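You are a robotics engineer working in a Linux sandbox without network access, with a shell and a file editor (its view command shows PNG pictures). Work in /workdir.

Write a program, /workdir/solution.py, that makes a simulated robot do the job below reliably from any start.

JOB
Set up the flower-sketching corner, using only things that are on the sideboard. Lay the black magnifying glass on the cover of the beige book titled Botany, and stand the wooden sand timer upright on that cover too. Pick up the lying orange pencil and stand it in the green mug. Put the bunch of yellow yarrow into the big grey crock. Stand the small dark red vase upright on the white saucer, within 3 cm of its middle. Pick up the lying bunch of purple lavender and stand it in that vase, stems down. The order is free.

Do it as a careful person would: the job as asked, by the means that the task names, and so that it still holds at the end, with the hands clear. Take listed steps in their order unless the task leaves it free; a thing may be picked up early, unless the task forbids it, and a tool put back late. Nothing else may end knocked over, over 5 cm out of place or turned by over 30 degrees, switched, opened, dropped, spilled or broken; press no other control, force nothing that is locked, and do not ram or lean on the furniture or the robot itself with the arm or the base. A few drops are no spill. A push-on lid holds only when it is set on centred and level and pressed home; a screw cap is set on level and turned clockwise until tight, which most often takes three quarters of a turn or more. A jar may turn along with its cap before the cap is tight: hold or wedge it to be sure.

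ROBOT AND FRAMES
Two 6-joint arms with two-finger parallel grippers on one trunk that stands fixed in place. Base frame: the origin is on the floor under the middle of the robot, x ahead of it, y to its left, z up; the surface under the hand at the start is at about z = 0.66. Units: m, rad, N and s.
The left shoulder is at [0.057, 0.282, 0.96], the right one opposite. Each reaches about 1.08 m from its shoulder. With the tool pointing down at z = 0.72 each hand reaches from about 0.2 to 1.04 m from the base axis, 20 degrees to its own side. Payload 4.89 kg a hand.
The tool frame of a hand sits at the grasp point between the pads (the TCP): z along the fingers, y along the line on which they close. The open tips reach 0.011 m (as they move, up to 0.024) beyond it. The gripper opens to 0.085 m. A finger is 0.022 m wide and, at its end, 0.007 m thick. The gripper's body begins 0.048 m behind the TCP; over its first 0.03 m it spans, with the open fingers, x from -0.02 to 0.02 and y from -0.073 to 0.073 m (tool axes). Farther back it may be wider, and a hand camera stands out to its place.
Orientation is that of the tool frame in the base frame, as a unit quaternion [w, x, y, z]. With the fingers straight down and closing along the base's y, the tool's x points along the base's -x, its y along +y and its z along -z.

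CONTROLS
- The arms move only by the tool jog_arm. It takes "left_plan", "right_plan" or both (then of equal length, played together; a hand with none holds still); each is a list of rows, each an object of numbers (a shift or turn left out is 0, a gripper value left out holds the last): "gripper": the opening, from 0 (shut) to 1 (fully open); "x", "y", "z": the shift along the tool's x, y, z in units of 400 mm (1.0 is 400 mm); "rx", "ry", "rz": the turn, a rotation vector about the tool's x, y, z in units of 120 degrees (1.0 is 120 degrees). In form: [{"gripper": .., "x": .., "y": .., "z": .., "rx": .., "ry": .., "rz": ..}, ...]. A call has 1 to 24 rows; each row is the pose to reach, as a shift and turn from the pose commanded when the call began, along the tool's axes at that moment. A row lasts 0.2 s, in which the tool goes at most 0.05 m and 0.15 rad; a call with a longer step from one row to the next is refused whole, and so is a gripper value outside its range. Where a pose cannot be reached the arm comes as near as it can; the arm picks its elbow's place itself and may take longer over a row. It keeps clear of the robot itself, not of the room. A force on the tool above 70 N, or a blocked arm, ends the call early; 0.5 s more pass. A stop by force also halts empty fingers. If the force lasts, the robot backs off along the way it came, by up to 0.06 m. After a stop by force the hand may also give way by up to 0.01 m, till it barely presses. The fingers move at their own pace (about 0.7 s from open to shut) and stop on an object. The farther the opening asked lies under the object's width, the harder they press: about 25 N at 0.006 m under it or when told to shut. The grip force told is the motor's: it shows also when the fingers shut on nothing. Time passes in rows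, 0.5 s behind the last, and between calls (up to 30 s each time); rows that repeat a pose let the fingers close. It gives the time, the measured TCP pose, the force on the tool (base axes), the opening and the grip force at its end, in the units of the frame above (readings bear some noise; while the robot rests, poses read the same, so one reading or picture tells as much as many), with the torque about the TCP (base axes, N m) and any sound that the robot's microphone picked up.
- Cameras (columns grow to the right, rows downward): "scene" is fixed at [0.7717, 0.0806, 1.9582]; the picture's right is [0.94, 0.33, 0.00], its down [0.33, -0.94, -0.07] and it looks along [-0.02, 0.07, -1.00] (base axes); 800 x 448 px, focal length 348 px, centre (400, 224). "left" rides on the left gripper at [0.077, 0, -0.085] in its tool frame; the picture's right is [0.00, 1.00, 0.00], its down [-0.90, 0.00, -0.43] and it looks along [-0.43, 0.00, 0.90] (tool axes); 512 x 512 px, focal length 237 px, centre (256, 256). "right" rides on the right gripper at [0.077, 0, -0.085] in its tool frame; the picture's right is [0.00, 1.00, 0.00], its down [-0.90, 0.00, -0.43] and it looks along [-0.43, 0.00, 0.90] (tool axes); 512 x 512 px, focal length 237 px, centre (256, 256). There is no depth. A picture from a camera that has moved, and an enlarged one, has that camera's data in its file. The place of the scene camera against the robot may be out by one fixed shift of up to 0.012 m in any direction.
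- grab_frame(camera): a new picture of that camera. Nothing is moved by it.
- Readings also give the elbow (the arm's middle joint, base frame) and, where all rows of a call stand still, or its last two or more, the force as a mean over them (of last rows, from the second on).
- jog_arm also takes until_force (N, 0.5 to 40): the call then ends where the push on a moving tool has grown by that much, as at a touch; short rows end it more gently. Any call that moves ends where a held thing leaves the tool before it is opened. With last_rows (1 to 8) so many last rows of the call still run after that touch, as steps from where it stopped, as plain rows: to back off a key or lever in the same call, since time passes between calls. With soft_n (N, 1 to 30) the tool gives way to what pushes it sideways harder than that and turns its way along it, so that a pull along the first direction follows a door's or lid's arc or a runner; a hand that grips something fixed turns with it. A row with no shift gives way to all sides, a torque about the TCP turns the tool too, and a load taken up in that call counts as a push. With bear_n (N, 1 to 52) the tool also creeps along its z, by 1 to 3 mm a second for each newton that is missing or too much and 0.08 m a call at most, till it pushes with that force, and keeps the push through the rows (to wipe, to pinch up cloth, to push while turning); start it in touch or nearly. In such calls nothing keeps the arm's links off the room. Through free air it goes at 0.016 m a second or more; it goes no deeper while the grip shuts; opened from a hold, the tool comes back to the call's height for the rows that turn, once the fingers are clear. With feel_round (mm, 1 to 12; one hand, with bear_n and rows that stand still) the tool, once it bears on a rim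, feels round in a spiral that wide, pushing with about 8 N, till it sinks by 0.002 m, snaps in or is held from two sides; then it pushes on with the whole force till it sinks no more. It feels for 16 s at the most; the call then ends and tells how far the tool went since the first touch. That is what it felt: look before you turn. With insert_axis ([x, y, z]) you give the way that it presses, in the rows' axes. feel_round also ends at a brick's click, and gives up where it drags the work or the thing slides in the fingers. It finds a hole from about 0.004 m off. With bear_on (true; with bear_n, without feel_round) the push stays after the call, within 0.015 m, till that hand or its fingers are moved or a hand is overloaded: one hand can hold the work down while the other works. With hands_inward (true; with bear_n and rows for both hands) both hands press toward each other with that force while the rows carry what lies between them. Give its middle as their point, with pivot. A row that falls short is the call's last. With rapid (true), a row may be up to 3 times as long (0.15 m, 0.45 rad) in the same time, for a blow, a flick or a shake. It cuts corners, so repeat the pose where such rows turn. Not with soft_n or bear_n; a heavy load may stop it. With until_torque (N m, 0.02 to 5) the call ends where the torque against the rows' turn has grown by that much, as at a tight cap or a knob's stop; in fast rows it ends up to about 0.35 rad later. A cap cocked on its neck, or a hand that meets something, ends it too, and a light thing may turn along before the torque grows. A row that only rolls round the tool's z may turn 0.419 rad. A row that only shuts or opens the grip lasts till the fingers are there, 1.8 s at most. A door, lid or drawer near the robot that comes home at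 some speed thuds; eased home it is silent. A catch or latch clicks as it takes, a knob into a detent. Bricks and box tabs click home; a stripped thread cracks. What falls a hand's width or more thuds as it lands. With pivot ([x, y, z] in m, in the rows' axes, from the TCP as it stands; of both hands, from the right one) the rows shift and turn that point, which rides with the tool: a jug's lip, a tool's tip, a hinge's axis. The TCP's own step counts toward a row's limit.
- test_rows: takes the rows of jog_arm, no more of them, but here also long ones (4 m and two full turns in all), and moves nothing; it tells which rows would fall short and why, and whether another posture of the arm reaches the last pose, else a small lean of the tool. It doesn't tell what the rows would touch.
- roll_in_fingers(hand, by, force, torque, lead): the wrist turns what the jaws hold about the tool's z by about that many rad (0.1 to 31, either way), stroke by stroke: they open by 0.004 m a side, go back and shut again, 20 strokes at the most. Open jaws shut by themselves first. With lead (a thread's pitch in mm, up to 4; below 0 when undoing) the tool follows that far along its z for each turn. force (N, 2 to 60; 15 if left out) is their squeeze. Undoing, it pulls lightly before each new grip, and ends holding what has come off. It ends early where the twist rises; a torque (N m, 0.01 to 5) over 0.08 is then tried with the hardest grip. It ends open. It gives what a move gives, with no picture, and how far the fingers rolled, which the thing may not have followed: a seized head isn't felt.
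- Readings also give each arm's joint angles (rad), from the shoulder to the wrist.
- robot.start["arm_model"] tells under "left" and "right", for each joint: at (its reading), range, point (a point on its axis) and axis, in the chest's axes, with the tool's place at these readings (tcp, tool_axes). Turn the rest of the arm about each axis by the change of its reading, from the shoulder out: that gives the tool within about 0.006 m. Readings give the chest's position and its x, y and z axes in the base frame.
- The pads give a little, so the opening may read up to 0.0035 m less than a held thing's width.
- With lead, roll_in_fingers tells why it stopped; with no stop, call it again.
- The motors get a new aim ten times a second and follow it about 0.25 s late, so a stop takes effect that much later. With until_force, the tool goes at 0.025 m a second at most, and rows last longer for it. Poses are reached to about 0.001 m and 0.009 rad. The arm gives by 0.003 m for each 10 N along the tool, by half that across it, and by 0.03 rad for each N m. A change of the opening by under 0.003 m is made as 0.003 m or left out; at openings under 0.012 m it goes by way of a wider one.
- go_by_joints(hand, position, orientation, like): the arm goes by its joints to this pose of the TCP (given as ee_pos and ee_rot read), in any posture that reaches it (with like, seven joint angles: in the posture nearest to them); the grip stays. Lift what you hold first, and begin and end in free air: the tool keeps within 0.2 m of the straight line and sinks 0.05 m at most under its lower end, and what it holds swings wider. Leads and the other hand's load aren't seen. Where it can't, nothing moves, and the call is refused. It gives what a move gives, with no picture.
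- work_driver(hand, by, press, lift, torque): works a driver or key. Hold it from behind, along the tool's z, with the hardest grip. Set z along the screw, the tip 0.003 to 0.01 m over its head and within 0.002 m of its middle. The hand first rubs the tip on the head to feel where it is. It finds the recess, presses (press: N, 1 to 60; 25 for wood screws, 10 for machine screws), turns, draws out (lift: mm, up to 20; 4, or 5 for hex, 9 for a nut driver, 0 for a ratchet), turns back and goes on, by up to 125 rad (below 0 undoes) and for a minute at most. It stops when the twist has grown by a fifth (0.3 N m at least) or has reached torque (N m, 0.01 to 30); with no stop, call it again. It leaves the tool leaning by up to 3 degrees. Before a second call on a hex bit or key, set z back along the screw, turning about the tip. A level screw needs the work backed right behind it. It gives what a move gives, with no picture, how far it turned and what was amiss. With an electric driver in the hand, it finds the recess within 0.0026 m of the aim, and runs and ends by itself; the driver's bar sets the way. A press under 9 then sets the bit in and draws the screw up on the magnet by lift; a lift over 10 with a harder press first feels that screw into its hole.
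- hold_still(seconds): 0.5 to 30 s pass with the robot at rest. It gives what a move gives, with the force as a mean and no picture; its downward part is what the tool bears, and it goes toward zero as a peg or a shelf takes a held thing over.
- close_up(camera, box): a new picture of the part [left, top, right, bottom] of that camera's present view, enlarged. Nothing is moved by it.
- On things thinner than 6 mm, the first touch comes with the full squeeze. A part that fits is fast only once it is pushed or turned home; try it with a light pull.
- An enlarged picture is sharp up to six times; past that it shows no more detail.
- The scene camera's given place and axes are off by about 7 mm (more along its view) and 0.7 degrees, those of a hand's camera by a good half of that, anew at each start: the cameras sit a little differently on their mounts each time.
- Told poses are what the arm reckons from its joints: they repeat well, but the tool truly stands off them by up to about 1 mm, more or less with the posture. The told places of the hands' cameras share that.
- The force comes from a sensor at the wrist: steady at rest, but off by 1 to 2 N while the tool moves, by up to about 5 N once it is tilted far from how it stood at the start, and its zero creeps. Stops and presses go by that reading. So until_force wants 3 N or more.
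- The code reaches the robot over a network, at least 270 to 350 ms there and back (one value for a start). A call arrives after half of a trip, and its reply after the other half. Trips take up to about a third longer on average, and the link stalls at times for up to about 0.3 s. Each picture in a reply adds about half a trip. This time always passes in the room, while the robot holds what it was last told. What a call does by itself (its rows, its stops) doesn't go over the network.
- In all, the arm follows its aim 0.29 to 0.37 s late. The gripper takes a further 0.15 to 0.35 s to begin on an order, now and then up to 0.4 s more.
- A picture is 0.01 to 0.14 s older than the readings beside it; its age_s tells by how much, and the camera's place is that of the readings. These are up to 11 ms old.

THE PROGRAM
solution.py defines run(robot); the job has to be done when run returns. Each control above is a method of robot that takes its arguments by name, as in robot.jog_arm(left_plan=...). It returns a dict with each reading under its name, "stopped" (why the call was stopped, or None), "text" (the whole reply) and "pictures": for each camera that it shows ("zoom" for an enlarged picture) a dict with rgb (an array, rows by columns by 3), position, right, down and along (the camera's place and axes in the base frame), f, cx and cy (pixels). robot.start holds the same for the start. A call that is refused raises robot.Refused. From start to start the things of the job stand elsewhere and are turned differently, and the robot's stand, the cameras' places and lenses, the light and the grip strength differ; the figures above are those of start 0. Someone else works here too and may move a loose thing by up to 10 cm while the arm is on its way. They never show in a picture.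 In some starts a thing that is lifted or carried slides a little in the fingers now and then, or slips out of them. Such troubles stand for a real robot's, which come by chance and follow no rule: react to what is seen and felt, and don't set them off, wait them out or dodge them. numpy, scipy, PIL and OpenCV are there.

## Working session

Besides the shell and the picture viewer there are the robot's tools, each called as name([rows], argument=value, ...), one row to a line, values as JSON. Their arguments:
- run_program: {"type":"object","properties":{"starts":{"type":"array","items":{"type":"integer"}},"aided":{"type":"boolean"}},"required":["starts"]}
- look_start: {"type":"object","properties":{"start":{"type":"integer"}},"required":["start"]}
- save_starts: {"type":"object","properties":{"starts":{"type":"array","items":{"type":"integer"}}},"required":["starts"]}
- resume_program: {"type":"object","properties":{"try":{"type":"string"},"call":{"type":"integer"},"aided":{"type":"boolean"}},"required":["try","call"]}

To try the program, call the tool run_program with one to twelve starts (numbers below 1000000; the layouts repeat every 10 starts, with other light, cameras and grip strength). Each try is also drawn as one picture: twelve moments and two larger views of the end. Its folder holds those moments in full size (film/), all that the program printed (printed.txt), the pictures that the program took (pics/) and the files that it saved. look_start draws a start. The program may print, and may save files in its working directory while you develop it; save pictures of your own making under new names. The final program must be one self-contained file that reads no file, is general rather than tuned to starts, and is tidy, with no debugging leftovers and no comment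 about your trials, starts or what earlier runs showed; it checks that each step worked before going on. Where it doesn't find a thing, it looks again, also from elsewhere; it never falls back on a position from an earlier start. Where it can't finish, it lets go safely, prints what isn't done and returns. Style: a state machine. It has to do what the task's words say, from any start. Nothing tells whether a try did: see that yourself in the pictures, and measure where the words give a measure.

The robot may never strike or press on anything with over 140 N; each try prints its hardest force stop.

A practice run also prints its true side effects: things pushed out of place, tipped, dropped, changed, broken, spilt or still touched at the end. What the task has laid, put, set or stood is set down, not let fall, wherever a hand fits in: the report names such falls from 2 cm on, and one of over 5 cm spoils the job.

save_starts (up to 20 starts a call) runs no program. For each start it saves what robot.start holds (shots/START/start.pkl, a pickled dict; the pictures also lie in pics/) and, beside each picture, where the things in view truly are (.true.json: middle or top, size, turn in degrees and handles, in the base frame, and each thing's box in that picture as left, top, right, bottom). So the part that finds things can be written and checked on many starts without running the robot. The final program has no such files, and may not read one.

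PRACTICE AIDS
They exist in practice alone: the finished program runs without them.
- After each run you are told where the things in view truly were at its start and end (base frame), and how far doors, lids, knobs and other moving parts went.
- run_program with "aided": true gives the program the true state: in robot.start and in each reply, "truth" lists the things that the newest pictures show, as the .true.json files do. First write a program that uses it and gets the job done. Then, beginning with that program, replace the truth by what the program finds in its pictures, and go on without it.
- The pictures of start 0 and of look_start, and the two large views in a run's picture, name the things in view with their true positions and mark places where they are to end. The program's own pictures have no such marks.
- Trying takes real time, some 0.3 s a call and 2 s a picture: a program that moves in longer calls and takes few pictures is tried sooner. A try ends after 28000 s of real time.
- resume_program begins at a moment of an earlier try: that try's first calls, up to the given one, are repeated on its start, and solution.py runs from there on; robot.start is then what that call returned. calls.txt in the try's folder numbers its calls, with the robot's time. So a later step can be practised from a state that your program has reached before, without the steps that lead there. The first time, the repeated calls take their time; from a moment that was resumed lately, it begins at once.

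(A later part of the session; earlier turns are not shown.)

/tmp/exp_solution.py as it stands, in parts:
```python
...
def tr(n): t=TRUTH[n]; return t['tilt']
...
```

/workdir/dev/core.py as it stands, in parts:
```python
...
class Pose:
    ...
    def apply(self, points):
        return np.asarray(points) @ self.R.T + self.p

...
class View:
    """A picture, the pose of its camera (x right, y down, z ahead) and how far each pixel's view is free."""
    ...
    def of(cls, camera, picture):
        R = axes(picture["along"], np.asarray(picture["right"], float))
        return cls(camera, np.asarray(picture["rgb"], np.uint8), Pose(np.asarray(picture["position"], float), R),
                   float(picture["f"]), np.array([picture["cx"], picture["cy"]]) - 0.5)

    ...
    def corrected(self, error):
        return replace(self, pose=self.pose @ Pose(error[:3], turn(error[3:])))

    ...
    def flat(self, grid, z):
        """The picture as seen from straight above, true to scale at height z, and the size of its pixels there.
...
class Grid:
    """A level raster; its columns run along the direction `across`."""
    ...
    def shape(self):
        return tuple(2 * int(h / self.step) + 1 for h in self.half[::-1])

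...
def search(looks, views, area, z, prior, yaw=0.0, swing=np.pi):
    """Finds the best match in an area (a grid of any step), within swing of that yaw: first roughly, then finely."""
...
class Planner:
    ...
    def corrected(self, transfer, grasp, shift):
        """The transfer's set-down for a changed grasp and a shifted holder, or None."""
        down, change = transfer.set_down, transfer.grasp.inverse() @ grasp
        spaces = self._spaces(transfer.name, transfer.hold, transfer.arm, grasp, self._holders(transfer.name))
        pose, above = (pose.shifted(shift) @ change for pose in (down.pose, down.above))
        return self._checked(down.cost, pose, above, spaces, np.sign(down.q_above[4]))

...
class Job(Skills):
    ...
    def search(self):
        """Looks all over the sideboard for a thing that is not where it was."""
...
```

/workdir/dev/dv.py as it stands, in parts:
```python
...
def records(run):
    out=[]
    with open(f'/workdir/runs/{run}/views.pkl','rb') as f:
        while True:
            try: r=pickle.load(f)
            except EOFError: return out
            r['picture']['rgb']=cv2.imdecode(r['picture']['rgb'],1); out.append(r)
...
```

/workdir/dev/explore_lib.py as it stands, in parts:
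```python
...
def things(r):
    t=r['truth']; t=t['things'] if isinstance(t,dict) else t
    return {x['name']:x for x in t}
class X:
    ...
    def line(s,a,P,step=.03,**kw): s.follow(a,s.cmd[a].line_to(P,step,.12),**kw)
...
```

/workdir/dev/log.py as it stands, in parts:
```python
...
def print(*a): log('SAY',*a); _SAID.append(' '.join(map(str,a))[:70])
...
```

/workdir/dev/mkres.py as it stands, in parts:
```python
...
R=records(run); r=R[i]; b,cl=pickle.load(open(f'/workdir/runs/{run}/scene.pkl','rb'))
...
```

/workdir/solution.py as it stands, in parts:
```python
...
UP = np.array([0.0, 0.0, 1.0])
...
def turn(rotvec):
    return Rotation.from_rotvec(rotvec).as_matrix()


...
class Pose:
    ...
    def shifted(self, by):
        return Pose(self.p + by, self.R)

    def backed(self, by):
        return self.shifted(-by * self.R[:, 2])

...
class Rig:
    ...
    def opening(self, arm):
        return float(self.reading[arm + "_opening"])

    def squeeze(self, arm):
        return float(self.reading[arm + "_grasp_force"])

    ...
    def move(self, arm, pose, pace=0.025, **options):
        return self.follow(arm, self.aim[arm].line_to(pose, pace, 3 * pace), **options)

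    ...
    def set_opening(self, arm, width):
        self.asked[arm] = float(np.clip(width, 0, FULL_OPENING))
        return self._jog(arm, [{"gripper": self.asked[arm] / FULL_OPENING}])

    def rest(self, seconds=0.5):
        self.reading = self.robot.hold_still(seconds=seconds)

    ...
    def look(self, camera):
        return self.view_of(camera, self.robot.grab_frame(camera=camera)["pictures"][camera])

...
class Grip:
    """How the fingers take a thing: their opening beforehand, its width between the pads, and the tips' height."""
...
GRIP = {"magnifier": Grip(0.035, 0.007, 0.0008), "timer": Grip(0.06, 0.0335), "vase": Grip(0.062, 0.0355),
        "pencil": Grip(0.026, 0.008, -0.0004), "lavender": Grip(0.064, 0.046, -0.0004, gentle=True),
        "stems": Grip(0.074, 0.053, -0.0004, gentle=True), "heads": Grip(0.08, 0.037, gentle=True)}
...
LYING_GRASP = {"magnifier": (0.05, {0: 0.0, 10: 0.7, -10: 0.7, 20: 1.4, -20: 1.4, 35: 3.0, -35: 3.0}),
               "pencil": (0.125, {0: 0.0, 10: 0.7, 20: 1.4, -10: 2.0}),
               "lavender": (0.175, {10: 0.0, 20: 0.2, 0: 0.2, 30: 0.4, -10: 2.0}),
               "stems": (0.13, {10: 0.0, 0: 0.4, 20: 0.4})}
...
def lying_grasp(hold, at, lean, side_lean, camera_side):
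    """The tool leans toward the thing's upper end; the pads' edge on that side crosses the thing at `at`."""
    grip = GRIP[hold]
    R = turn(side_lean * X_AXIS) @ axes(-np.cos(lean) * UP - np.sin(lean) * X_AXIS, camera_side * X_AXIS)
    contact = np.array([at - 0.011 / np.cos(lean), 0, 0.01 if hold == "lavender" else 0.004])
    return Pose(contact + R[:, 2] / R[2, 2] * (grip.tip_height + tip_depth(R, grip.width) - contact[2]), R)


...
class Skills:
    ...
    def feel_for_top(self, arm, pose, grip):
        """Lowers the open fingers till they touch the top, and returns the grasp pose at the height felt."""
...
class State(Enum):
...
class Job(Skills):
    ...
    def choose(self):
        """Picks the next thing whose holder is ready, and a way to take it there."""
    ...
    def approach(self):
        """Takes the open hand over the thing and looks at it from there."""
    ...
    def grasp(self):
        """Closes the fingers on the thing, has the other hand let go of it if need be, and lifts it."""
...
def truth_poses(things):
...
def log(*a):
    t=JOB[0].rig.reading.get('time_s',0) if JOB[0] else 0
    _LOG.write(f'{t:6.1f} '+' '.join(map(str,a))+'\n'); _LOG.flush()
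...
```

```bash
cd /workdir; cat src/40_find.py
```

```text
# ---------------------------------------------------------------- finding things
# A feature turns a picture from above, with the size of its pixels, into values from 0 to 1.

def green(rgb, _):
    r, g, b = channels(rgb)
    return ramp(g / (r + 2), 0.74, 0.95) * ramp((g - b) / (g + 10), 0.08, 0.2)


def stem_green(rgb, _):
    r, g, b = channels(rgb)
    return ramp(g / (r + 2), 0.88, 1.0) * ramp((g - b) / (g + 10), 0.12, 0.25) * ramp(g, 190, 140)


def deep_green(rgb, _):
    r, g, b = channels(rgb)
    return ramp((g - np.maximum(r, b)) / (g + 10), 0.05, 0.2)


def purple(rgb, _):
    r, g, b = channels(rgb)
    return ramp((b - g) / (b + 10), 0.06, 0.25) * ramp((r - g) / (b + 10), 0.0, 0.08)


def yellow(rgb, _):
    r, g, _ = channels(rgb)
    return ramp(yellowness(rgb), 0.52, 0.66) * ramp(saturation(rgb), 0.55, 0.72) * ramp(g / (r + 2), 1.0, 0.92)


def beige(rgb, _):
    r, g, b = channels(rgb)
    return ramp(yellowness(rgb), 0.5, 0.62) * ramp(saturation(rgb), 0.62, 0.5) * ramp(r - b, 18, 40) * ramp(g / (r + 2), 1.08, 1.02)


def light_wood(rgb, _):
    tone = yellowness(rgb)
    return ramp(tone, 0.4, 0.5) * ramp(tone, 0.78, 0.66) * ramp(saturation(rgb), 0.36, 0.48)


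def orange(rgb, _):
    return ramp(yellowness(rgb), 0.37, 0.47) * ramp(yellowness(rgb), 0.85, 0.75) * ramp(saturation(rgb), 0.5, 0.65)


def twine(rgb, _):
    tone = yellowness(rgb)
    return ramp(tone, 0.5, 0.62) * ramp(tone, 1.0, 0.88) * ramp(saturation(rgb), 0.25, 0.36)


def colourless(rgb, _):
    return ramp(saturation(rgb), 0.34, 0.2) * ramp(rgb[..., 1], 20, 45)


def white(rgb, step):
    return colourless(rgb, step) * ramp(rgb[..., 1], 90, 150)


def dark_red(rgb, _):
    r, g, _ = channels(rgb)
    return ramp(yellowness(rgb), 0.24, 0.14) * ramp(r / (g + 3), 1.3, 1.8)


def narrow(image, size, step, operation):
    """What is left of the image when light (opening) or dark (closing) parts narrower than size are taken out."""
    return cv2.morphologyEx(image, operation, np.ones((2 * int(size / step / 2) + 1,) * 2, np.uint8))


def dark_line(rgb, step):
    return ramp(rgb[..., 0] / (narrow(rgb[..., 0], 0.014, step, cv2.MORPH_CLOSE) + 4), 0.85, 0.45)


def dark_spot(rgb, step):
    return ramp(rgb[..., 0] / (narrow(rgb[..., 0], 0.045, step, cv2.MORPH_CLOSE) + 4), 0.8, 0.3)


def light_line(rgb, step):
    lighter = rgb[..., 1] / (narrow(rgb[..., 1], 0.014, step, cv2.MORPH_OPEN) + 4)
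    return ramp(lighter, 1.08, 1.35) * ramp(rgb[..., 0] / (rgb[..., 1] + 2), 1.0, 1.12)


def grey_line(rgb, step):
    return ramp(rgb[..., 1] / (narrow(rgb[..., 1], 0.035, step, cv2.MORPH_OPEN) + 4), 1.05, 1.5) * colourless(rgb, step)


def redder(rgb, step):
    """Light wood on a paler ground."""
    r, g, b = channels(blur(rgb, 1))
    tone = (g + b) / (2 * r + 2)
    return ramp(narrow(tone, 0.05, step, cv2.MORPH_CLOSE) - tone, 0.03, 0.1) * ramp(yellowness(rgb), 0.34, 0.42) * ramp(r, 60, 100)


def orientation(image):
    """The gradient with its angle doubled, as a complex number; summed over the channels."""
    x, y = (cv2.Sobel(image, cv2.CV_32F, *order, scale=1 / 8) for order in ((1, 0), (0, 1)))
    return np.atleast_3d((x * x - y * y) + 2j * x * y).sum(axis=2).astype(np.complex64)


def outline(rgb, _):
    edges = orientation(np.log(blur(rgb, 0.8) + 12))
    return edges / (np.abs(edges) + 0.004)


# A shape gives the signed distance of points (x, y) from its border.

def disc(radius):
    return lambda x, y: np.hypot(x, y) - radius


def ring(radius, half):
    return lambda x, y: np.abs(np.hypot(x, y) - radius) - half


def bar(start, end, half, end_half=None):
    """Runs along x; it may widen toward its end."""
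    def distance(x, y):
        width = np.interp(x, [start, end], [half, end_half or half])
        return np.maximum(np.abs(x - (start + end) / 2) - (end - start) / 2, np.abs(y) - width)
    return distance


def joined(*shapes):
    return lambda x, y: np.min([shape(x, y) for shape in shapes], axis=0)


@dataclass(frozen=True)
class Cue:
    """A feature that fills a shape at some height over the thing's frame, and is absent in a margin around it."""
    feature: callable
    height: float
    shape: callable
    margin: float = 0.0
    weight: float = 1.0

    def kernel(self, x, y, step):
        distance = self.shape(x, y).astype(np.float32)
        if self.feature is outline:
            band = np.exp(-(distance / (1.2 * step)) ** 2)
            return np.conj(orientation(distance / step)) * band / band.sum()
        inside = ramp(distance, step / 2, -step / 2)
        around = ramp(distance, self.margin + step / 2, self.margin - step / 2) - inside
        return inside / inside.sum() - around / max(around.sum(), 1)


@dataclass(frozen=True)
class Looks:
    """How a thing looks: cues within `reach` of the point `middle` on its x axis, repeating after `period` degrees.

    A fit of `least` is enough to tell it from anything else.
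    """
    cues: list
    least: float
    reach: float
    middle: float = 0.0
    period: float = 0.0
    step: float = 0.002


COVER = bar(-BOOK_SIZE[0] / 2, BOOK_SIZE[0] / 2, BOOK_SIZE[1] / 2)
TIE = bar(0.012, 0.024, 0.0055)
LOOKS = {
    "crock": Looks([Cue(outline, 0.236, disc(CROCK_MOUTH)), Cue(outline, 0.226, disc(0.092)),
                    Cue(grey_line, 0.236, ring(0.082, 0.007), 0.006), Cue(colourless, 0.03, disc(0.08), weight=0.5)],
                   0.36, 0.1, step=0.003),
    "book": Looks([Cue(beige, 0.0, COVER, 0.02), Cue(outline, 0.0, COVER)], 0.45, 0.165, period=180, step=0.003),
    "saucer": Looks([Cue(white, SAUCER_HEIGHT, disc(SAUCER_RADIUS), 0.01), Cue(outline, SAUCER_HEIGHT, disc(SAUCER_RADIUS))],
                    0.42, 0.075, step=0.003),
    "mug": Looks([Cue(outline, MUG_HEIGHT, disc(MUG_RIM - 0.001)), Cue(colourless, MUG_HEIGHT, disc(0.035), 0.008),
                  Cue(deep_green, 0.02, disc(0.036), weight=0.7), Cue(deep_green, 0.065, bar(0.043, 0.072, 0.007), 0.01, 0.7)],
                 0.39, 0.09, period=360, step=0.003),
    "vase": Looks([Cue(dark_red, 0.035, disc(0.032), 0.008), Cue(dark_spot, VASE_HEIGHT, disc(0.016), 0.004),
                   Cue(outline, VASE_HEIGHT, disc(VASE_LIP - 0.001))], 0.38, 0.045),
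    "timer": Looks([Cue(light_wood, TIMER_HEIGHT, disc(TIMER_RADIUS), 0.005), Cue(outline, TIMER_HEIGHT, disc(TIMER_RADIUS)),
                    Cue(light_wood, 0.005, disc(TIMER_RADIUS), 0.005, 0.4)], 0.42, 0.027),
    "magnifier": Looks([Cue(dark_line, 0.005, ring(LENS_RADIUS - 0.0015, 0.002), 0.005),
                        Cue(dark_line, 0.005, bar(LENS_RADIUS, LENS_TO_END, 0.004), 0.005)], 0.42, 0.062, 0.029, 360),
    "pencil": Looks([Cue(light_line, 0.005, bar(0.003, 0.175, 0.0038), 0.005)], 0.5, 0.098, 0.089, 180),
    "lavender": Looks([Cue(purple, 0.016, bar(0.156, 0.202, 0.022), 0.008), Cue(light_line, 0.012, TIE, 0.006, 0.4),
                       Cue(green, 0.008, joined(bar(0.002, 0.07, 0.004), bar(0.07, 0.1, 0.006, 0.012),
                                                bar(0.1, 0.152, 0.006, 0.015)), 0.007)], 0.45, 0.115, 0.103, 360, 0.003),
    "yarrow": Looks([Cue(yellow, 0.02, bar(0.178, 0.208, 0.05), 0.01, 0.7), Cue(light_line, 0.012, TIE, 0.006, 0.4),
                     Cue(green, 0.01, bar(0.0, 0.06, 0.005), 0.007, 0.7),
                     Cue(green, 0.014, bar(0.06, 0.172, 0.008, 0.038), 0.012, 0.7)], 0.35, 0.135, 0.105, 360, 0.003),
}
TIMER_ON_COVER = Looks([Cue(redder, TIMER_HEIGHT - 0.003, disc(0.018), 0.008), Cue(outline, TIMER_HEIGHT, disc(TIMER_RADIUS)),
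                        Cue(redder, 0.005, disc(TIMER_RADIUS), 0.008, 0.8), Cue(outline, 0.006, disc(TIMER_RADIUS), weight=0.6)],
                       0.39, 0.03)
LOWER_END = {
    "lavender": Looks([Cue(stem_green, 0.0, bar(0.002, 0.07, 0.004), 0.005), Cue(twine, 0.0, TIE, 0.004, 0.6),
                       Cue(outline, 0.0, bar(0.002, 0.07, 0.0042), weight=0.6)], 0.27, 0.045, 0.036, 360, 0.0015),
    "pencil": Looks([Cue(orange, 0.0, bar(0.015, 0.09, 0.0038), 0.004), Cue(outline, 0.0, bar(0.015, 0.09, 0.0038))],
                    0.3, 0.045, 0.052, 360, 0.0015),
}
LOWER_END["yarrow"] = LOWER_END["lavender"]
LOWER_POINTS = np.array([(0.0, 0.0, 0.0), (0.07, 0.0, 0.0)])
HEADS_FROM_ABOVE = Looks([Cue(yellow, 0.0, bar(-0.017, 0.017, 0.053), 0.015)], 0.3, 0.072, period=180, step=0.003)


def looks_of(name, z):
    return TIMER_ON_COVER if name == "timer" and z > SURFACE_HEIGHT + BOOK_TOP / 2 else LOOKS[name]


@dataclass
class Sighting:
    """Where a thing was seen, how well its visible part fits, and how much of it was visible."""
    pose: Pose
    fit: float
    visible: float


def evidence(feature, views, grid, z):
    """The feature as a mean over the views, the sharper ones counting more, and where any view gives it."""
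    total, weights = np.zeros(grid.shape, np.float32), np.zeros(grid.shape, np.float32)
    for view in views:
        rgb, grain = view.flat(grid, z)
        weight = 1 / np.maximum(grain, 0.0015) ** 2
        if weight.any():
            total, weights = total + feature(rgb, grid.step) * weight, weights + weight
    return total / np.maximum(weights, 1), weights > 0


def correlate(values, kernel):
    if np.iscomplexobj(kernel):
        return correlate(values.real, kernel.real) - correlate(values.imag, kernel.imag)
    return cv2.filter2D(np.ascontiguousarray(values), -1, kernel.astype(np.float32), borderType=cv2.BORDER_CONSTANT)


def best_match(looks, views, grid, z, yaws, prior):
    """The best sighting on the grid at one of the yaws; prior(points, yaw) adds to the score of its middle's place."""
    maps = [evidence(cue.feature, views, grid, z + cue.height) for cue in looks.cues]
    shares = np.array([cue.weight for cue in looks.cues]) / sum(cue.weight for cue in looks.cues)
    offsets = Grid(np.zeros(3), (looks.reach,) * 2, grid.step, grid.across).points(0.0)
    points, best = grid.points(z), None
    for yaw in yaws:
        x, y = offsets @ heading(yaw) + looks.middle, offsets @ heading(yaw + np.pi / 2)
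        kernels = [share * cue.kernel(x, y, grid.step) for share, cue in zip(shares, looks.cues)]
        score = sum(correlate(values, kernel) for (values, _), kernel in zip(maps, kernels)) + prior(points, yaw)
        spot = np.unravel_index(np.argmax(score), score.shape)
        if best is None or score[spot] > best[0]:
            best = score[spot], spot, yaw, kernels
    score, spot, yaw, kernels = best
    visible = sum(share * correlate(seen.astype(np.float32), np.abs(kernel) / np.abs(kernel).sum())[spot]
                  for share, (_, seen), kernel in zip(shares, maps, kernels))
    return Sighting(Pose(points[spot] - looks.middle * heading(yaw), turn(yaw * UP)), score / max(visible, 0.3), visible)


def only(allowed):
    return np.where(allowed, 0.0, -9.0)


def distances(points, middle):
    return np.hypot(points[..., 0] - middle[0], points[..., 1] - middle[1])


def within(middle, radius, favoured=0.0):
    """A prior that allows a disc, and prefers a smaller one."""
    return lambda points, _: only(distances(points, middle) < radius) + 0.06 * (distances(points, middle) < favoured)


def search(looks, views, area, z, prior, yaw=0.0, swing=np.pi):
    """Finds the best match in an area (a grid of any step), within swing of that yaw: first roughly, then finely."""
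    spacing, swing = 2.2 * looks.step / looks.reach, min(swing, np.radians(looks.period) / 2)
    grid = replace(area, half=np.add(area.half, looks.reach), step=looks.step)
    found = best_match(looks, views, grid, z, yaw + np.arange(-swing, swing + 1e-6, spacing), prior)
    middle, yaw = found.pose.apply(looks.middle * X_AXIS), azimuth(found.pose.R[:, 0])
    grid = Grid(middle, (looks.reach + 3 * looks.step,) * 2, looks.step / 3)
    yaws = yaw + spacing * np.linspace(-1, 1, 11) if swing else [yaw]
    return best_match(looks, views, grid, z, yaws, within(middle, 3 * looks.step))


def displacement(name, a, b):
    """How far apart two poses put a thing, at the place where they differ most."""
    if name in BODY:
        return float(np.linalg.norm(a.apply(BODY[name][:, :3]) - b.apply(BODY[name][:, :3]), axis=1).max())
    return gap(a.p, b.p)


def find_anywhere(name, views, board, z):
    """Searches the whole top for a thing whose frame lies at height z. Returns its pose, or None."""
    longer = replace(board, ends=(board.ends[0] - 0.1, board.ends[1] + 0.1))
    found = search(looks_of(name, z), views, board_grid(longer, 1), z, lambda points, _: only(longer.inset(points) > -0.01))
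    return found.pose if found.fit > looks_of(name, z).least and found.visible > 0.75 else None


def find_near(name, views, expected, radius=0.13):
    """Searches round an expected pose; less proof is needed that the thing is still right there."""
    looks = looks_of(name, expected.p[2])
    middle = expected.apply(looks.middle * X_AXIS)
    found = search(looks, views, Grid(middle, (radius,) * 2, 1), expected.p[2], within(middle, radius, 0.012),
                   azimuth(expected.R[:, 0]))
    if displacement(name, found.pose, expected) < 0.012:
        return found.pose if found.fit > 0.7 * looks.least and found.visible > 0.4 else None
    return found.pose if found.fit > looks.least and found.visible > 0.75 else None


def match_in_place(name, view, expected, swing):
    looks = looks_of(name, expected.p[2])
    middle = expected.apply(looks.middle * X_AXIS)
    return search(looks, [view], Grid(middle, (0.012, 0.012), 1), expected.p[2], within(middle, 0.012), azimuth(expected.R[:, 0]), swing)


def find_gripped(name, view, before):
    """A bunch's pose after the fingers have closed on it, which may turn it and shift it sideways."""
    found = match_in_place(name, view, before, 0.4)
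    if found.fit < 0.7 * LOOKS[name].least or found.visible < 0.3:
        return before
    middle = LOOKS[name].middle * X_AXIS
    return found.pose.shifted(found.pose.R[:, 0] * ((before.apply(middle) - found.pose.apply(middle)) @ found.pose.R[:, 0]))


def hanging_from_origin(distance):
    """A prior for a place on a thing that may have turned about the origin, and slid a little from that distance."""
    def prior(points, yaw):
        slid = np.abs(points @ heading(yaw) + distance)
        return only((np.abs(points @ heading(yaw + np.pi / 2)) < 0.015) & (slid < 0.035)) - 4 * slid
    return prior


def sight_lower_end(name, view, expected, tool):
    """The lines of sight (eye, rays) to the two LOWER_POINTS of a held thing, or None if the view does not show them."""
    looks, axis = LOWER_END[name], expected.R[:, 0]
    end = expected.apply(AXIS_HEIGHT[name] * UP)
    held_at = end + axis * ((tool.p - end) @ axis)
    frame = Pose(held_at, axes(axis, view.pose.p - held_at) @ axes(X_AXIS, UP))
    middle = frame.inverse().apply(end + looks.middle * axis)
    found = search(looks, [replace(view, pose=frame.inverse() @ view.pose)], Grid(middle, (0.05, 0.09), 1), 0.0,
                   hanging_from_origin(-middle[0]), 0.0, 1.0)
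    if found.fit > looks.least and found.visible > 0.5:
        return view.pose.p, unit((frame @ found.pose).apply(LOWER_POINTS) - view.pose.p)
    return None


def hanging_pose(name, sights, expected, tool):
    """A held thing's pose that agrees best with the lines of sight and with how the pads let it move."""
    points = expected.apply(LOWER_POINTS + AXIS_HEIGHT[name] * UP)
    laws = [[(way / spread, point) for way, spread in zip(tool.R.T, (0.02, 0.005, 0.03))] for point in points]
    for eye, rays in sights:
        aside = unit(np.cross(*rays))
        for law, ray in zip(laws, rays):
            law += [(aside / 0.0006, eye), (np.cross(aside, ray) / (0.005 if name == "lavender" else 0.03), eye)]
    end, upper = (np.linalg.lstsq([way for way, _ in law], [way @ point for way, point in law], rcond=None)[0] for law in laws)
    R = turn_between(expected.R[:, 0], unit(upper - end)) @ expected.R
    return Pose(end - AXIS_HEIGHT[name] * R[:, 2], R)


def find_heads(view, expected):
    """Corrects the held yarrow's pose by a view of its heads from above. Returns it, or None."""
    heads = expected.apply(HEADS)
    found = search(HEADS_FROM_ABOVE, [view], Grid(heads, (0.07, 0.07), 1), heads[2], within(heads, 0.07),
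                   azimuth(expected.R[:, 2]), 0.0)
    return expected.shifted(found.pose.p - heads) if found.fit > HEADS_FROM_ABOVE.least and found.visible > 0.5 else None


def colour_area(feature, view, middle, radius, facing=UP):
    """The area that shows the feature on a disc, in square centimetres."""
    frame = Pose(middle, axes(facing, unit([0.3, 0.8, 0.5])))
    grid = Grid(np.zeros(3), (radius,) * 2, 0.001)
    values, _ = evidence(feature, [replace(view, pose=frame.inverse() @ view.pose)], grid, 0.0)
    return float(values[distances(grid.points(0.0), grid.middle) < radius].sum()) / 100


def shows_in_holder(name, view, holder):
    """Whether the view shows the yarrow, the lavender or the pencil in its holder."""
    if name == "lavender":
        heads = holder.p + 0.185 * UP
        return colour_area(purple, view, heads, 0.055, view.pose.p - heads) > 2.0
    feature, height, radius = {"yarrow": (yellow, CROCK_HEIGHT, CROCK_MOUTH), "pencil": (orange, MUG_HEIGHT, MUG_RIM - 0.008)}[name]
    mouth = holder.p + height * UP
    return unit(view.pose.p - mouth)[2] > 0.5 and colour_area(feature, view, mouth, radius) > 0.8


def find_clutter(views, scene):
    """Tubes that cover what else lies on the top: places that no view shows as wood."""
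    def wooden(rgb, _):
        r, g, _ = channels(rgb)
        return ramp(yellowness(rgb), 0.1, 0.16) * ramp(yellowness(rgb), 0.56, 0.48) * ramp(r / (g + 2), 1.06, 1.15)

    board = scene.board
    grid = board_grid(board, 0.003)
    wood, seen = evidence(wooden, views, grid, board.z + 0.012)
    share = cv2.blur(((wood < 0.25) & seen).astype(np.float32), (9, 9))[4::9, 4::9]
    spots = grid.points(board.z)[4::9, 4::9][share > 0.2]
    known = np.array([tube for name, pose in scene.things.items() for tube in tubes_of(name, pose)]).reshape(-1, 5)
    return [(x, y, -1, 0.022, board.z + 0.04) for x, y, _ in spots[board.inset(spots) > 0.025]
            if (np.hypot(known[:, 0] - x, known[:, 1] - y) - known[:, 3] > 0.03).all()]
```

```bash
cd /workdir; for f in dev/ed.py dev/mk.sh dev/log.py dev/truth.py dev/mkres.py dev/lg.sh dev/g.sh dev/sum.sh /tmp/e1lib.py /tmp/t6.py; do echo "=== $f"; cat $f; done; ls runs | tail -30; nproc
```

```text
=== dev/ed.py
def sub(path,a,b,n=1):
    path='/workdir/src/'+path if '/' not in path else path
    s=open(path).read(); assert s.count(a)>=1,(path,a); open(path,'w').write(s.replace(a,b) if n==0 else s.replace(a,b,n))
def between(path,a,b,new):
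    path='/workdir/src/'+path if '/' not in path else path
    s=open(path).read(); i=s.index(a); j=s.index(b,i); open(path,'w').write(s[:i]+new+s[j:])
=== dev/mk.sh
#!/bin/bash
cd /workdir; cat src/*.py > dev/core.py; [ -n "$1" ] && cat dev/core.py "$@" > solution.py; true
=== dev/log.py


# ---- development hooks
import pickle, time, builtins, traceback
np.set_printoptions(precision=4,suppress=True,linewidth=170)
_LOG=open('log.txt','w'); _DUMP=open('views.pkl','wb'); TRUTH={}; JOB=[None]; STATE=['']; _N=[0]; _SAID=[]
def log(*a):
    t=JOB[0].rig.reading.get('time_s',0) if JOB[0] else 0
    _LOG.write(f'{t:6.1f} '+' '.join(map(str,a))+'\n'); _LOG.flush()
def print(*a): log('SAY',*a); _SAID.append(' '.join(map(str,a))[:70])
def _truth(r):
    if 'truth' in r:
        t=r['truth']; t=t['things'] if isinstance(t,dict) else t
        for x in t: TRUTH[x['name']+('/top' if 'top' in x else '')]=x
class Spy:
    def __init__(s,r): s._r=r; s.start=r.start; s.Refused=r.Refused; _truth(r.start); s.n=0
    def __getattr__(s,n):
        f=getattr(s._r,n)
        def g(**k):
            s.n+=1; r=f(**k); _truth(r)
            odd=[x[:x.find(';')][:110] for x in r['text'].split('\n') if x and not x.startswith(('left','right','chest','time_s'))]
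            if odd and n not in('grab_frame','close_up'): log('   ODD',s.n,n,odd)
            return r
        return g
_view_of=Rig.view_of
def view_of(s,camera,picture):
    v=_view_of(s,camera,picture); j=JOB[0]; t=j.transfer if j else None; v.index=_N[0]; _N[0]+=1
    pickle.dump(dict(camera=camera,picture={k:(cv2.imencode('.png',np.asarray(x,np.uint8))[1] if k=='rgb' else x) for k,x in picture.items()},reading={k:x for k,x in s.reading.items() if k not in('pictures','truth','arm_model')},truth=dict(TRUTH),state=STATE[0],name=t and t.name,arm=t and t.arm,holding=j and list(j.held),hold=t and t.hold,grasp=t and (t.grasp.p,t.grasp.R),error=dict(s.camera_error),things=j and j.scene and {k:(x.p,x.R) for k,x in j.scene.things.items()}),_DUMP); _DUMP.flush()
    return v
Rig.view_of=view_of
_search=search
def search(looks,views,*a,**k):
    f=_search(looks,views,*a,**k); n=[k for d in(LOOKS,{"timer2":TIMER_ON_COVER,"end":LOWER_END['lavender'],'pend':LOWER_END['pencil'],'heads':HEADS_FROM_ABOVE}) for k,v in d.items() if v is looks]
    log('    see',n[0] if n else '?',f'#{_N[0]-1}x{len(views)} {f.fit:.2f}/{f.visible:.2f}',f.pose.p.round(3),round(np.degrees(azimuth(f.pose.R[:,0]))),inspect.stack()[1].function); return f
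import inspect
_hang=hanging_pose
def hanging_pose(name,sights,expected,tool):
    P=_hang(name,sights,expected,tool); log('    hang',len(sights),'shift in tool',((P.p-expected.p)@tool.R*1000).round(1),'turn',round(np.degrees(np.arccos(min(1,P.R[:,0]@expected.R[:,0]))),1),'eyes',[(round(np.degrees(azimuth(e-P.p))),round(np.linalg.norm(e-P.p),2)) for e,_ in sights]); return P
_area=colour_area
def colour_area(f,v,*a):
    x=_area(f,v,*a); log('    area',f.__name__,v.camera,f'#{_N[0]-1}',round(x,1)); return x
_so=Rig.set_opening
def _set(s,arm,w):
    r=_so(s,arm,w)
    if STATE[0] not in('approach','survey'): log(f'    grip {arm[0]} {w*1000:.1f}: {s.opening(arm)*1000:.1f}/{s.squeeze(arm):.1f}')
    return r
Rig.set_opening=_set
def _spy(c,n,show):
    f=getattr(c,n)
    def g(s,*a,**k): r=f(s,*a,**k); log('   ',n,show(s,r,*a)); return r
    setattr(c,n,g)
_spy(Skills,'lower',lambda s,r,arm,*a:(round(r,4),s.rig.force(arm),s.rig.opening(arm),s.rig.squeeze(arm)))
_spy(Skills,'holds',lambda s,r,arm:(r,s.rig.opening(arm),s.rig.squeeze(arm)))
_spy(Skills,'feel_for_top',lambda s,r,arm,p,g:round(r.p[2]-p.p[2],4))
_spy(Skills,'aim_camera',lambda s,r,*a:r)
def _wrap(n):
    f=getattr(Job,n)
    def g(s):
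        STATE[0]=n; t=s.transfer; t0=time.process_time(); log(n.upper(),t and t.name,'call',s.rig.robot.n)
        try: return f(s)
        finally:
            t=s.transfer
            x=[k for k,v in NAMES.items() if t and v==t.name]; x=TRUTH.get(x[0]) if x else None
            if n in('choose','hand_over') and t: log('  plan',t.hold,t.arm,'flip',np.sign(t.q_hover[4]),'cost',round(t.cost,1),'lean',round(np.degrees(np.arccos(min(1,-t.grasp.R[2,2])))),'side',np.sign(t.grasp.R[0,0]),'down',t.set_down.pose.p,f'cpu {time.process_time()-t0:.1f}')
            elif x or time.process_time()-t0>3: log('  end',n,x and (x['centre'],x['yaw'],x['tilt']),f'cpu {time.process_time()-t0:.1f}')
            if n=='survey' and s.scene: log('board',s.scene.board,'clutter',len(s.scene.clutter)); pickle.dump([dict(vars(s.scene.board)),s.scene.clutter],open('scene.pkl','wb'))
    setattr(Job,n,g)
for _s in State:
    if _s is not State.DONE: _wrap(_s.name.lower())
def run(robot):
    JOB[0]=Job(Spy(robot))
    try: JOB[0].run()
    except Exception: log(traceback.format_exc()); builtins.print('CRASH',traceback.format_exc()[-300:]); pass
    finally: builtins.print(' | '.join(_SAID)[:500])
=== dev/truth.py
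NAMES={'magnifying glass':'magnifier','botany book':'book','sand timer':'timer','pencil':'pencil','mug':'mug','yarrow bunch':'yarrow','stoneware crock':'crock','glazed vase':'vase','saucer':'saucer','lavender bunch':'lavender'}
def truth_poses(things):
    out={}
    for t in things:
        n=NAMES.get(t['name'])
        if n is None: continue
        yaw=np.radians(t['yaw']); R=turn(yaw*UP)
        if n=='mug':
            if 'top' in t: out[n]=Pose(at_height(t['top'],.66),R)
            elif n not in out: out[n]=Pose(at_height(t['centre'],.66)-.018*R[:,0],R)
            continue
        c=np.array(t['centre']); f=at_height(c,t['foot_top_z'][0])
        if n=='book': out[n]=Pose(at_height(c,.7),R)
        elif n=='pencil': R=turn((yaw+np.pi/2)*UP); out[n]=Pose(at_height(c,.66)-.089*R[:,0],R)
        elif n in LENGTH: out[n]=Pose(at_height(c,.66)-LENGTH[n]/2*R[:,0],R)
        elif n=='magnifier': R=turn((yaw+MAGFLIP)*UP); out[n]=Pose(f-.029*R[:,0],R)
        else: out[n]=Pose(f,np.eye(3))
    return out
MAGFLIP=0
=== dev/mkres.py
# mkres.py RUN VIEWINDEX "placed names" [extra.py]: solution.py that takes up the job with the scene known at that view
import sys,subprocess
exec(open('/workdir/dev/dv.py').read())
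run,i,placed=sys.argv[1],int(sys.argv[2]),sys.argv[3].split()
R=records(run); r=R[i]; b,cl=pickle.load(open(f'/workdir/runs/{run}/scene.pkl','rb'))
L=lambda x: np.asarray(x,float).tolist()
eye=L(R[0]['picture']['position'])
txt=f'''
def _survey(s):
    b=Board(np.array({L(b['origin'])}),np.array({L(b['inward'])}),{float(b['depth'])},tuple({L(b['ends'])}),{float(b['z'])})
    s.scene=Scene(b,{{k:Pose(np.array(p),np.array(R)) for k,(p,R) in { {k:(L(p),L(R)) for k,(p,R) in r['things'].items()} }.items()}},[tuple(t) for t in {L(cl)}],set({placed}))
    s.rig.camera_error={{k:np.array(v) for k,v in { {k:L(v) for k,v in r['error'].items()} }.items()}}
    spots=[b.point(u,v) for u in np.arange(b.ends[0]-.15,b.ends[1],.12) for v in (-.1,-.25,-.38)]
    cl=[(*p[:2],-1,.1,b.z+.25) for p in spots if min(gap(p,shoulder(a)) for a in ARMS)>.36]
    for a in ARMS: s.parking[a]=parking_posture(Space(b,cl,a,np.array([-.9,-.5,1.6,1.1,1.57,0]),FULL_OPENING),a,np.array({eye}))
    return experiment(s) if 'experiment' in globals() else State.CHOOSE
Job.survey=_survey
'''
open('/tmp/res.py','w').write(txt)
subprocess.run(['bash','/workdir/dev/mk.sh','dev/truth.py','dev/log.py','/tmp/res.py']+sys.argv[4:])
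=== dev/lg.sh
#!/bin/bash
# compact log: lg.sh RUN [from] [to]
awk -v a=${2:-0} -v b=${3:-99999} '$1+0>=a && $1+0<=b' /workdir/runs/$1/log.txt | grep -v -e 'aim_camera True' -e 'holds (True' -e 'as much as was asked' -e ' board ' | sed -e 's/np.float64//g' -e 's/array//g' -e 's/  */ /g' | cut -c1-${W:-170}
=== dev/g.sh
#!/bin/bash
# g.sh RUN PATTERN SECONDS [nth]
t=$(grep "$2" /workdir/runs/$1/log.txt | sed -n "${4:-1}p" | awk '{print $1}')
awk -v a=$t -v d=$3 '$1+0>=a && $1+0<=a+d' /workdir/runs/$1/log.txt | grep -v -e aim_cam -e "${X:-zzz}" | sed -e 's/np.float64//g' -e 's/  */ /g' -e 's/cpu.*//' -e 's/array//g' -e 's/: the force on the tool changed by as much as was asked//' -e 's/; the commanded.*//' -e 's/the held thing left the tool/LEFT/' -e 's/jog_arm //' | cut -c1-${W:-120}; echo
=== dev/sum.sh
#!/bin/bash
# one paragraph per start of a batch
for d in /workdir/runs/$1_*; do r=$(basename $d); echo -n "${r#*start}: "; W=400 /workdir/dev/lg.sh $r | grep -e SAY -e 'ODD' -e 'hang ' -e ' lower ' -e 'holds' -e Traceback | grep -v 'row 1 .*left the tool' | sed -E -e 's/^ ?[0-9.]+ (lower|hang)/\1/' -e 's/lower \(\(([-0-9.]+)\).*/L\1/' -e 's/hang ([0-9]) shift in tool \[ ?([^]]*)\] turn ([0-9.]+) eyes.*/H\1[\2]\3/' -e "s/jog_arm //" -e 's/stopped in row/row/' -e 's/; the commanded.*//' -e 's/the held thing left the tool/LEFT/' | cut -c1-90 | tr '\n' ' '; echo; done
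=== /tmp/e1lib.py
KEY={'lavender':'lavender bunch','yarrow':'yarrow bunch'}
def true_pose(s,arm,name): s.rig.look(arm); return truth_poses(TRUTH.values())[name]
def probe(s,arm,name,hold,at,lean,tip,w0,yaw=0,side=0,cam=-1):
    rig=s.rig; GRIP[hold]=replace(GRIP[hold],tip_height=tip/1000,width=(w0-4)/1000)
    T=true_pose(s,arm,name); G=lying_grasp(hold,at,np.radians(lean),np.radians(side),cam); G=Pose(G.p,turn(np.radians(yaw)*UP)@G.R)
    P=(T@G).shifted(ERR[0]*UP); rig.set_opening(arm,min(.085,w0/1000+.018)); rig.move(arm,P.shifted(.035*UP),.015); rig.move(arm,P,.012)
    out=[]; w=w0
    for k in range(9):
        st=rig.set_opening(arm,w/1000); o,f=rig.opening(arm)*1000,rig.squeeze(arm)
        if f>.8 or st: out.append(f"{o:.1f}/{f:.0f}"+'!'*bool(st))
        if f>FMAX[0] and o-w>3: break
        w-=3.1
    T2=true_pose(s,arm,name); t=TRUTH[KEY[name]]
    log('RESULT',at,lean,tip,yaw,side,':',*out,'turn',round(np.degrees(azimuth(T.R.T@T2.R[:,0]))),'tilt',t['tilt'],'z',t['centre'][2],'dx',round(1000*T.inverse().apply(T2.apply([.1,0,0]))[0]-100))
    rig.set_opening(arm,min(.085,w0/1000+.018)); rig.move(arm,P.shifted(.04*UP),.015)
ERR=[0.0]
FMAX=[14]
=== /tmp/t6.py
exec(open('/tmp/t3.py').read().split("if __name__")[0])
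for s in (20,31,32,23,34,35,26,37,28,39):
    sc,park,R=scene_at(f'028_start{s}',13); T=sc.things; t0=time.time(); line=f'{s}'
    def show(ts): return ' '.join(f"{t.arm[0]}{t.cost:.1f}/{np.degrees(np.arcsin(-t.grasp.R[0,2])):.0f}/{np.degrees(np.arcsin(t.grasp.R[1,2])):.0f}" for t in ts[:2])
    for name in HOLDER:
        ts=Planner(sc,park).transfers(name,'stems' if name=='yarrow' else name,park); line+=f' |{name[:3]} '+show(ts)
        if ts: T[name]=ts[0].set_down.pose@ts[0].grasp.inverse(); sc.placed.add(name)
    print(line,round(time.time()-t0,1))
028_start37
028_start39
029_start28
029_start38
029_start40
029_start41
029_start42
029_start43
029_start44
029_start45
029_start46
029_start47
029_start48
029_start49
030_start40
031_start46
032_start46
033_start46
034_start46
035_start46
036_start46
037_start46
038_start46
039_start46
040_start46
041_start46
042_start46
043_start46
044_start40
045_start40
2
```

```bash
cd /workdir; cat > /tmp/x1.py <<'EOF'
KEY={'lavender':'lavender bunch','yarrow':'yarrow bunch'}
def true_pose(s,arm,name): s.rig.look(arm); return truth_poses(TRUTH.values())[name]
def experiment(s):
    rig=s.rig; name='lavender'
    LYING_GRASP[name]=(0.185,{10:0.0,0:0.2,20:0.2}); GRIP[name]=Grip(0.06,0.04,0.0012,True)
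    s.choose(); t=s.transfer; arm=t.arm; s.approach()
    P0=s.scene.things[name]@t.grasp; rig.move(arm,P0.backed(.05),.015); err=s.feel_for_top(arm,P0,GRIP[name]).p[2]-P0.p[2]
    rng=np.random.default_rng(1); cam=np.sign(t.grasp.R[0,0])
    for k in range(14):
        T=true_pose(s,arm,name); at=.185+rng.uniform(-.004,.004); lean=rng.choice([0,10,20]); dy=rng.uniform(-.003,.003); yaw=rng.uniform(-3,3); dz=rng.uniform(-.0005,.0007)
        G=lying_grasp(name,at,np.radians(lean),0,cam); G=Pose(G.p+[0,dy,dz],turn(np.radians(yaw)*UP)@G.R)
        P=(T@G).shifted(err*UP); rig.move(arm,P.shifted(.03*UP),.015); rig.move(arm,P,.01)
        st=rig.set_opening(arm,.0366); a=(rig.opening(arm)*1000,rig.squeeze(arm)); rig.rest(); b=(rig.opening(arm)*1000,rig.squeeze(arm))
        st2=rig.move(arm,P.shifted(.03*UP),.008); rig.look(arm); c=(rig.opening(arm)*1000,rig.squeeze(arm)); tr=TRUTH[KEY[name]]
        log('RESULT',f'at {at:.3f} lean {lean} dy {dy*1000:.1f} yaw {yaw:.1f} dz {dz*1000:.1f}:',*[f'{o:.1f}/{f:.1f}' for o,f in(a,b,c)],bool(st),bool(st2),'tilt',tr['tilt'],'z',tr['centre'][2])
        rig.move(arm,P,.008); rig.set_opening(arm,.06)
    rig.move(arm,P.shifted(.08*UP),.015)
    return State.DONE
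EOF
python3 dev/mkres.py 029_start46 44 "magnifier timer yarrow vase" /tmp/x1.py; tail -3 solution.py
```

```text
        rig.move(arm,P,.008); rig.set_opening(arm,.06)
    rig.move(arm,P.shifted(.08*UP),.015)
    return State.DONE
```

resume_program(try="029_start46", call=143, aided=true)

```text
start 46: the program ran to its end; ended at 549 s after 137 calls; force stops 0; side effects: cut lavender broken; picture: runs/046_start46/film.png
truly, at the start (base frame, m): magnifying glass middle [0.467, -0.169, 0.664], turned 126.0 degrees; botany book middle [0.738, -0.272, 0.696], turned -36.0 degrees; sand timer middle [0.68, 0.204, 0.7], turned 46.0 degrees; pencil middle [0.241, 0.127, 0.664], turned 45.0 degrees; mug top [0.36, 0.435, 0.667], turned 14.0 degrees; yarrow bunch middle [0.4, 0.176, 0.678], turned -49.0 degrees; stoneware crock middle [0.867, -0.077, 0.779], turned -45.0 degrees; glazed vase middle [0.733, 0.033, 0.715], turned -32.0 degrees; saucer middle [0.525, -0.052, 0.669], turned -142.0 degrees; lavender bunch middle [0.535, 0.198, 0.671], turned 139.0 degrees
truly, at the end (base frame, m): magnifying glass middle [0.718, -0.303, 0.704], turned 134.0 degrees; botany book middle [0.738, -0.272, 0.696], turned -36.0 degrees; sand timer middle [0.765, -0.246, 0.74], turned 16.0 degrees; pencil middle [0.241, 0.127, 0.664], turned 45.0 degrees; mug top [0.36, 0.435, 0.667], turned 14.0 degrees; yarrow bunch middle [0.87, -0.089, 0.746], turned -130.0 degrees; stoneware crock middle [0.867, -0.077, 0.779], turned -45.0 degrees; glazed vase middle [0.525, -0.049, 0.72], turned -33.0 degrees; saucer middle [0.525, -0.052, 0.669], turned -141.0 degrees; lavender bunch middle [0.522, 0.165, 0.671], turned 127.0 degrees; red vase top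 [0.525, -0.049, 0.67], turned -33.0 degrees; mug middle [0.377, 0.439, 0.707], turned 14.0 degrees; mint bunch middle [0.229, 0.376, 0.67], turned 127.0 degrees
Not done: the lavender stands in the vase | Not done: the pencil stands in the mug
```

```bash
cd /workdir; grep -e RESULT -e ODD runs/046_start46/log.txt | cut -c1-170; cat runs/046_start46/printed.txt | tail -3; ls runs/046_start46
```

```text
 345.2    ODD 9 jog_arm ['stopped in row 7 (right hand): the force on the tool changed by as much as was asked']
 358.5 RESULT at 0.185 lean 20 dy -2.1 yaw 2.7 dz -0.1: 34.7/0.1 36.7/5.0 36.0/3.2 False False tilt 6 z 0.7
 370.8    ODD 25 jog_arm ['stopped in row 4 (right hand): the held thing left the tool']
 372.2 RESULT at 0.184 lean 20 dy 2.0 yaw -0.5 dz 0.2: 40.3/15.4 40.3/13.9 38.0/6.3 False True tilt 10 z 0.691
 385.5 RESULT at 0.181 lean 20 dy 0.2 yaw -1.0 dz 0.4: 40.9/18.1 40.9/17.5 40.9/17.4 False False tilt 2 z 0.701
 398.9 RESULT at 0.183 lean 20 dy -0.3 yaw -2.2 dz -0.0: 40.9/21.3 40.9/21.3 40.9/20.5 False False tilt 2 z 0.701
 411.1    ODD 52 jog_arm ['stopped in row 4 (right hand): the held thing left the tool']
 412.5 RESULT at 0.183 lean 10 dy 1.5 yaw -1.3 dz 0.1: 40.3/14.8 40.3/14.8 37.6/6.4 False True tilt 9 z 0.691
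 424.8    ODD 61 jog_arm ['stopped in row 4 (right hand): the held thing left the tool']
 426.3 RESULT at 0.189 lean 0 dy 2.8 yaw 1.3 dz 0.1: 40.0/14.4 40.0/14.9 27.2/0.0 False True tilt 2 z 0.671
 440.1    ODD 70 jog_arm ['stopped in row 4 (right hand): the held thing left the tool']
 441.8 RESULT at 0.183 lean 20 dy 2.8 yaw 0.1 dz -0.4: 40.3/17.4 40.3/17.2 38.0/0.8 False True tilt 2 z 0.671
 457.4 RESULT at 0.186 lean 0 dy 1.7 yaw 0.7 dz 0.6: 38.9/6.6 38.9/7.3 38.0/5.0 False False tilt 7 z 0.699
 472.2 RESULT at 0.181 lean 20 dy -0.2 yaw -2.6 dz 0.3: 40.9/19.7 40.9/20.2 40.9/20.3 False False tilt 1 z 0.7
 484.0    ODD 97 jog_arm ['stopped in row 4 (right hand): the held thing left the tool']
 486.0 RESULT at 0.188 lean 10 dy 0.6 yaw -1.4 dz 0.5: 40.3/14.6 40.3/15.2 39.6/1.4 False True tilt 3 z 0.671
 499.8    ODD 106 jog_arm ['stopped in row 4 (right hand): the held thing left the tool']
 501.5 RESULT at 0.185 lean 20 dy 1.5 yaw -2.1 dz 0.5: 39.6/9.6 39.6/9.6 36.7/0.0 False True tilt 2 z 0.671
 513.3    ODD 115 jog_arm ['stopped in row 1 (right hand): the held thing left the tool']
 514.5 RESULT at 0.186 lean 10 dy 1.7 yaw -1.9 dz 0.5: 36.7/29.7 38.0/10.2 36.4/0.6 False True tilt 6 z 0.673
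 528.0 RESULT at 0.183 lean 10 dy 2.1 yaw 2.2 dz 0.6: 38.9/6.8 38.9/6.7 37.3/2.8 False False tilt 10 z 0.699
 540.9    ODD 133 jog_arm ['stopped in row 4 (right hand): the held thing left the tool']
 542.3 RESULT at 0.185 lean 0 dy -1.4 yaw -3.0 dz 0.3: 38.3/6.4 38.3/5.7 36.0/0.0 False True tilt 2 z 0.671
Not done: the lavender stands in the vase | Not done: the pencil stands in the mug
calls.txt
film
film.png
log.txt
pics
printed.txt
solution.py
views.pkl
```

```bash
cd /workdir; cat > /tmp/gr.py <<'EOF'
import sys,re,glob
name=sys.argv[1]
for b in sys.argv[2:]:
  for d in sorted(glob.glob(f'/workdir/runs/{b}_*')):
    out=[];on=False
    for l in open(d+'/log.txt'):
        m=re.match(r'\s*[\d.]+ ([A-Z_]+) (\w+) call',l)
        if m and m.group(1)!='ODD':
            on=m.group(2)==name and m.group(1) not in('CHOOSE','CHECK','APPROACH')
            if on and m.group(1) in('GRASP','RECOVER'): out.append('|'+m.group(1)[0])
        if 'plan' in l and {'lavender':'plan lavender','yarrow':'plan stems'}[name] in l: out.append('L'+re.search(r'lean (\d+)',l).group(1))
        if not on: continue
        m=re.search(r'grip \w ([\d.]+): ([\d.]+)/([\d.]+)',l)
        if m and float(m.group(3))>1: out.append(f'{float(m.group(1)):.0f}>{m.group(2)}/{float(m.group(3)):.0f}')
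        m=re.search(r'holds \((\w+), ([\d.]+), ([\d.]+)',l)
        if m:
            x=f'h{float(m.group(2))*1000:.1f}/{float(m.group(3)):.0f}'
            if not out or out[-1]!=x: out.append(x)
        if 'left the tool' in l: out.append('!')
    print(d.split('start')[1],*out)
EOF
python3 /tmp/gr.py lavender 027 028 029
```

```text
1 L10 |G 45>47.2/5 44>46.8/8 h46.8/8 h46.4/8 h46.4/7
5 L10 |G 45>46.7/7 h46.7/7 h46.7/6 h46.7/7
20 L10 |G 45>47.3/6 44>46.4/9 h46.4/9 h46.4/8 h46.1/7 h45.5/6
23 L20 |G 45>47.1/4 44>46.8/7 h46.8/7 h46.8/6 h46.8/7 h46.8/6
26 L20 |G 45>47.5/5 44>47.2/7 h47.2/7 h47.2/8 h46.9/7
28
31 L10 |G 45>47.1/5 44>46.7/7 h46.7/7 h46.4/6
32 L20 |G 45>47.2/4 44>46.8/7 h46.8/7 h46.8/6 h46.8/7 h46.8/6 h46.8/7 h46.8/6 h46.4/6
34 L20 |G 45>46.6/6 44>46.2/8 h46.2/8 h45.9/8
35 L10 |G 45>47.3/6 48>49.3/1 44>46.7/11 h46.7/11 h46.7/10 h46.1/6
37 L20 |G 45>47.2/4 44>46.4/11 h46.4/11 h46.0/9 h45.6/5
39 L20 |G 45>47.3/6 44>46.3/8 h46.3/8 h46.3/7 h46.3/8 h46.3/7
28 L11 |G 42>43.5/5 41>42.9/8 h42.9/8 ! ! |R h33.9/0 L11 |G 42>43.5/4 41>41.9/5 39>41.6/7 h41.6/7 h41.6/6 h41.6/7 h41.6/6
38 L11 |G 42>43.7/4 41>42.3/6 39>41.6/6 43>41.6/6 38>41.2/9 h41.2/9 h41.2/10 h41.2/9
40 L10 |G 45>46.7/18 h46.7/18 42>44.7/10 h44.7/10 h44.7/9
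41 L10 |G 45>47.3/5 44>46.4/8 h46.4/8 h46.4/9 h46.4/8 h46.4/7
42
43 L20 |G 45>47.1/4 44>46.5/7 h46.5/7 h46.5/6
44 L20 |G 45>47.4/4 44>46.2/8 h46.2/8 h46.2/7 h46.2/8 h46.2/7 h45.9/7
45 L10 |G 45>47.3/6 h47.3/6 h47.3/5 h47.3/6
46 L20 |G ! 45>45.5/1 ! 39>38.3/27 h38.3/27 ! ! |R h32.8/0 L20 |G 42>40.9/2 ! 39>38.0/28 ! 39>40.3/5 ! 38>38.3/5 38>38.3/5 36>38.0/6 40>40.0/1 35>37.6/10 h37.6/10
47 L20 |G 45>47.1/4 44>46.8/8 h46.8/8 h46.5/7 h46.5/8 h46.5/7
48 L5 |G 45>46.0/4 44>44.4/3 42>44.0/4 41>43.2/8 h43.2/8 h43.2/6 h43.2/7 h43.2/6 h43.2/7
49 L20 |G 45>47.1/4 44>46.4/9 h46.4/9 h46.0/9
```

```bash
cd /workdir; cat dev/dv.py; cat > /tmp/v1.py <<'EOF'
exec(open('/workdir/dev/core.py').read()); exec(open('/workdir/dev/truth.py').read()); exec(open('/workdir/dev/dv.py').read())
R=records('046_start46')
from PIL import Image
ims=[]
for i in (0,1,3):
    r=R[i]; pic=dict(r['picture']); 
    if pic['rgb'].ndim<3: pic['rgb']=cv2.imdecode(pic['rgb'],1)
    v=View.of(r['camera'],pic).corrected(r['error'][r['camera']]); v.free=np.full(v.rgb.shape[:2],100,np.float32)
    T=truth_poses(r['truth'].values())['lavender']
    g=Grid(T.apply([.105,0,0]),(.115,.036),.00022,T.R[:,0]); rgb,_=v.flat(g,.672); rgb=rgb[::-1].astype(np.uint8).copy()
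    for x in np.arange(0,.22,.01):
        c=int((x-.105)/.00022+g.shape[1]//2); cv2.line(rgb,(c,0),(c,12 if round(x*100)%5 else 30),(255,255,255),1)
    ims.append(rgb)
Image.fromarray(np.vstack(ims)).save('/workdir/dev/o.png')
EOF
python3 /tmp/v1.py
```

```text
import sys; sys.path.insert(0,'/workdir/dev')
from core import *
import pickle,time,json,glob
exec(open('/workdir/dev/truth.py').read())
np.set_printoptions(precision=4,suppress=True,linewidth=170)
def records(run):
    out=[]
    with open(f'/workdir/runs/{run}/views.pkl','rb') as f:
        while True:
            try: r=pickle.load(f)
            except EOFError: return out
            r['picture']['rgb']=cv2.imdecode(r['picture']['rgb'],1); out.append(r)
def view_of(r,error=None):
    class R: start=r['reading']
    rig=Rig(R); rig.camera_error=r['error'] if error is None else error
    return rig.view_of(r['camera'],r['picture'])
def montage(ims,cols,size=None,path='/workdir/dev/o.png'):
    size=size or ims[0].shape[1::-1]; ims=[np.clip(i,0,255).astype('u1') for i in ims]; ims=[np.dstack([i]*3) if i.ndim==2 else i for i in ims]
    out=[]
    for i in ims:
        k=min(size[0]/i.shape[1],size[1]/i.shape[0]); i=cv2.resize(i,None,fx=k,fy=k,interpolation=cv2.INTER_AREA if k<1 else cv2.INTER_CUBIC)[:size[1],:size[0]]
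        o=np.zeros((size[1],size[0],3),'u1'); o[:i.shape[0],:i.shape[1]]=i; out.append(o)
    out+=[out[0]*0]*(-len(out)%cols)
    cv2.imwrite(path,np.vstack([np.hstack(out[k:k+cols]) for k in range(0,len(out),cols)])[...,::-1])
```

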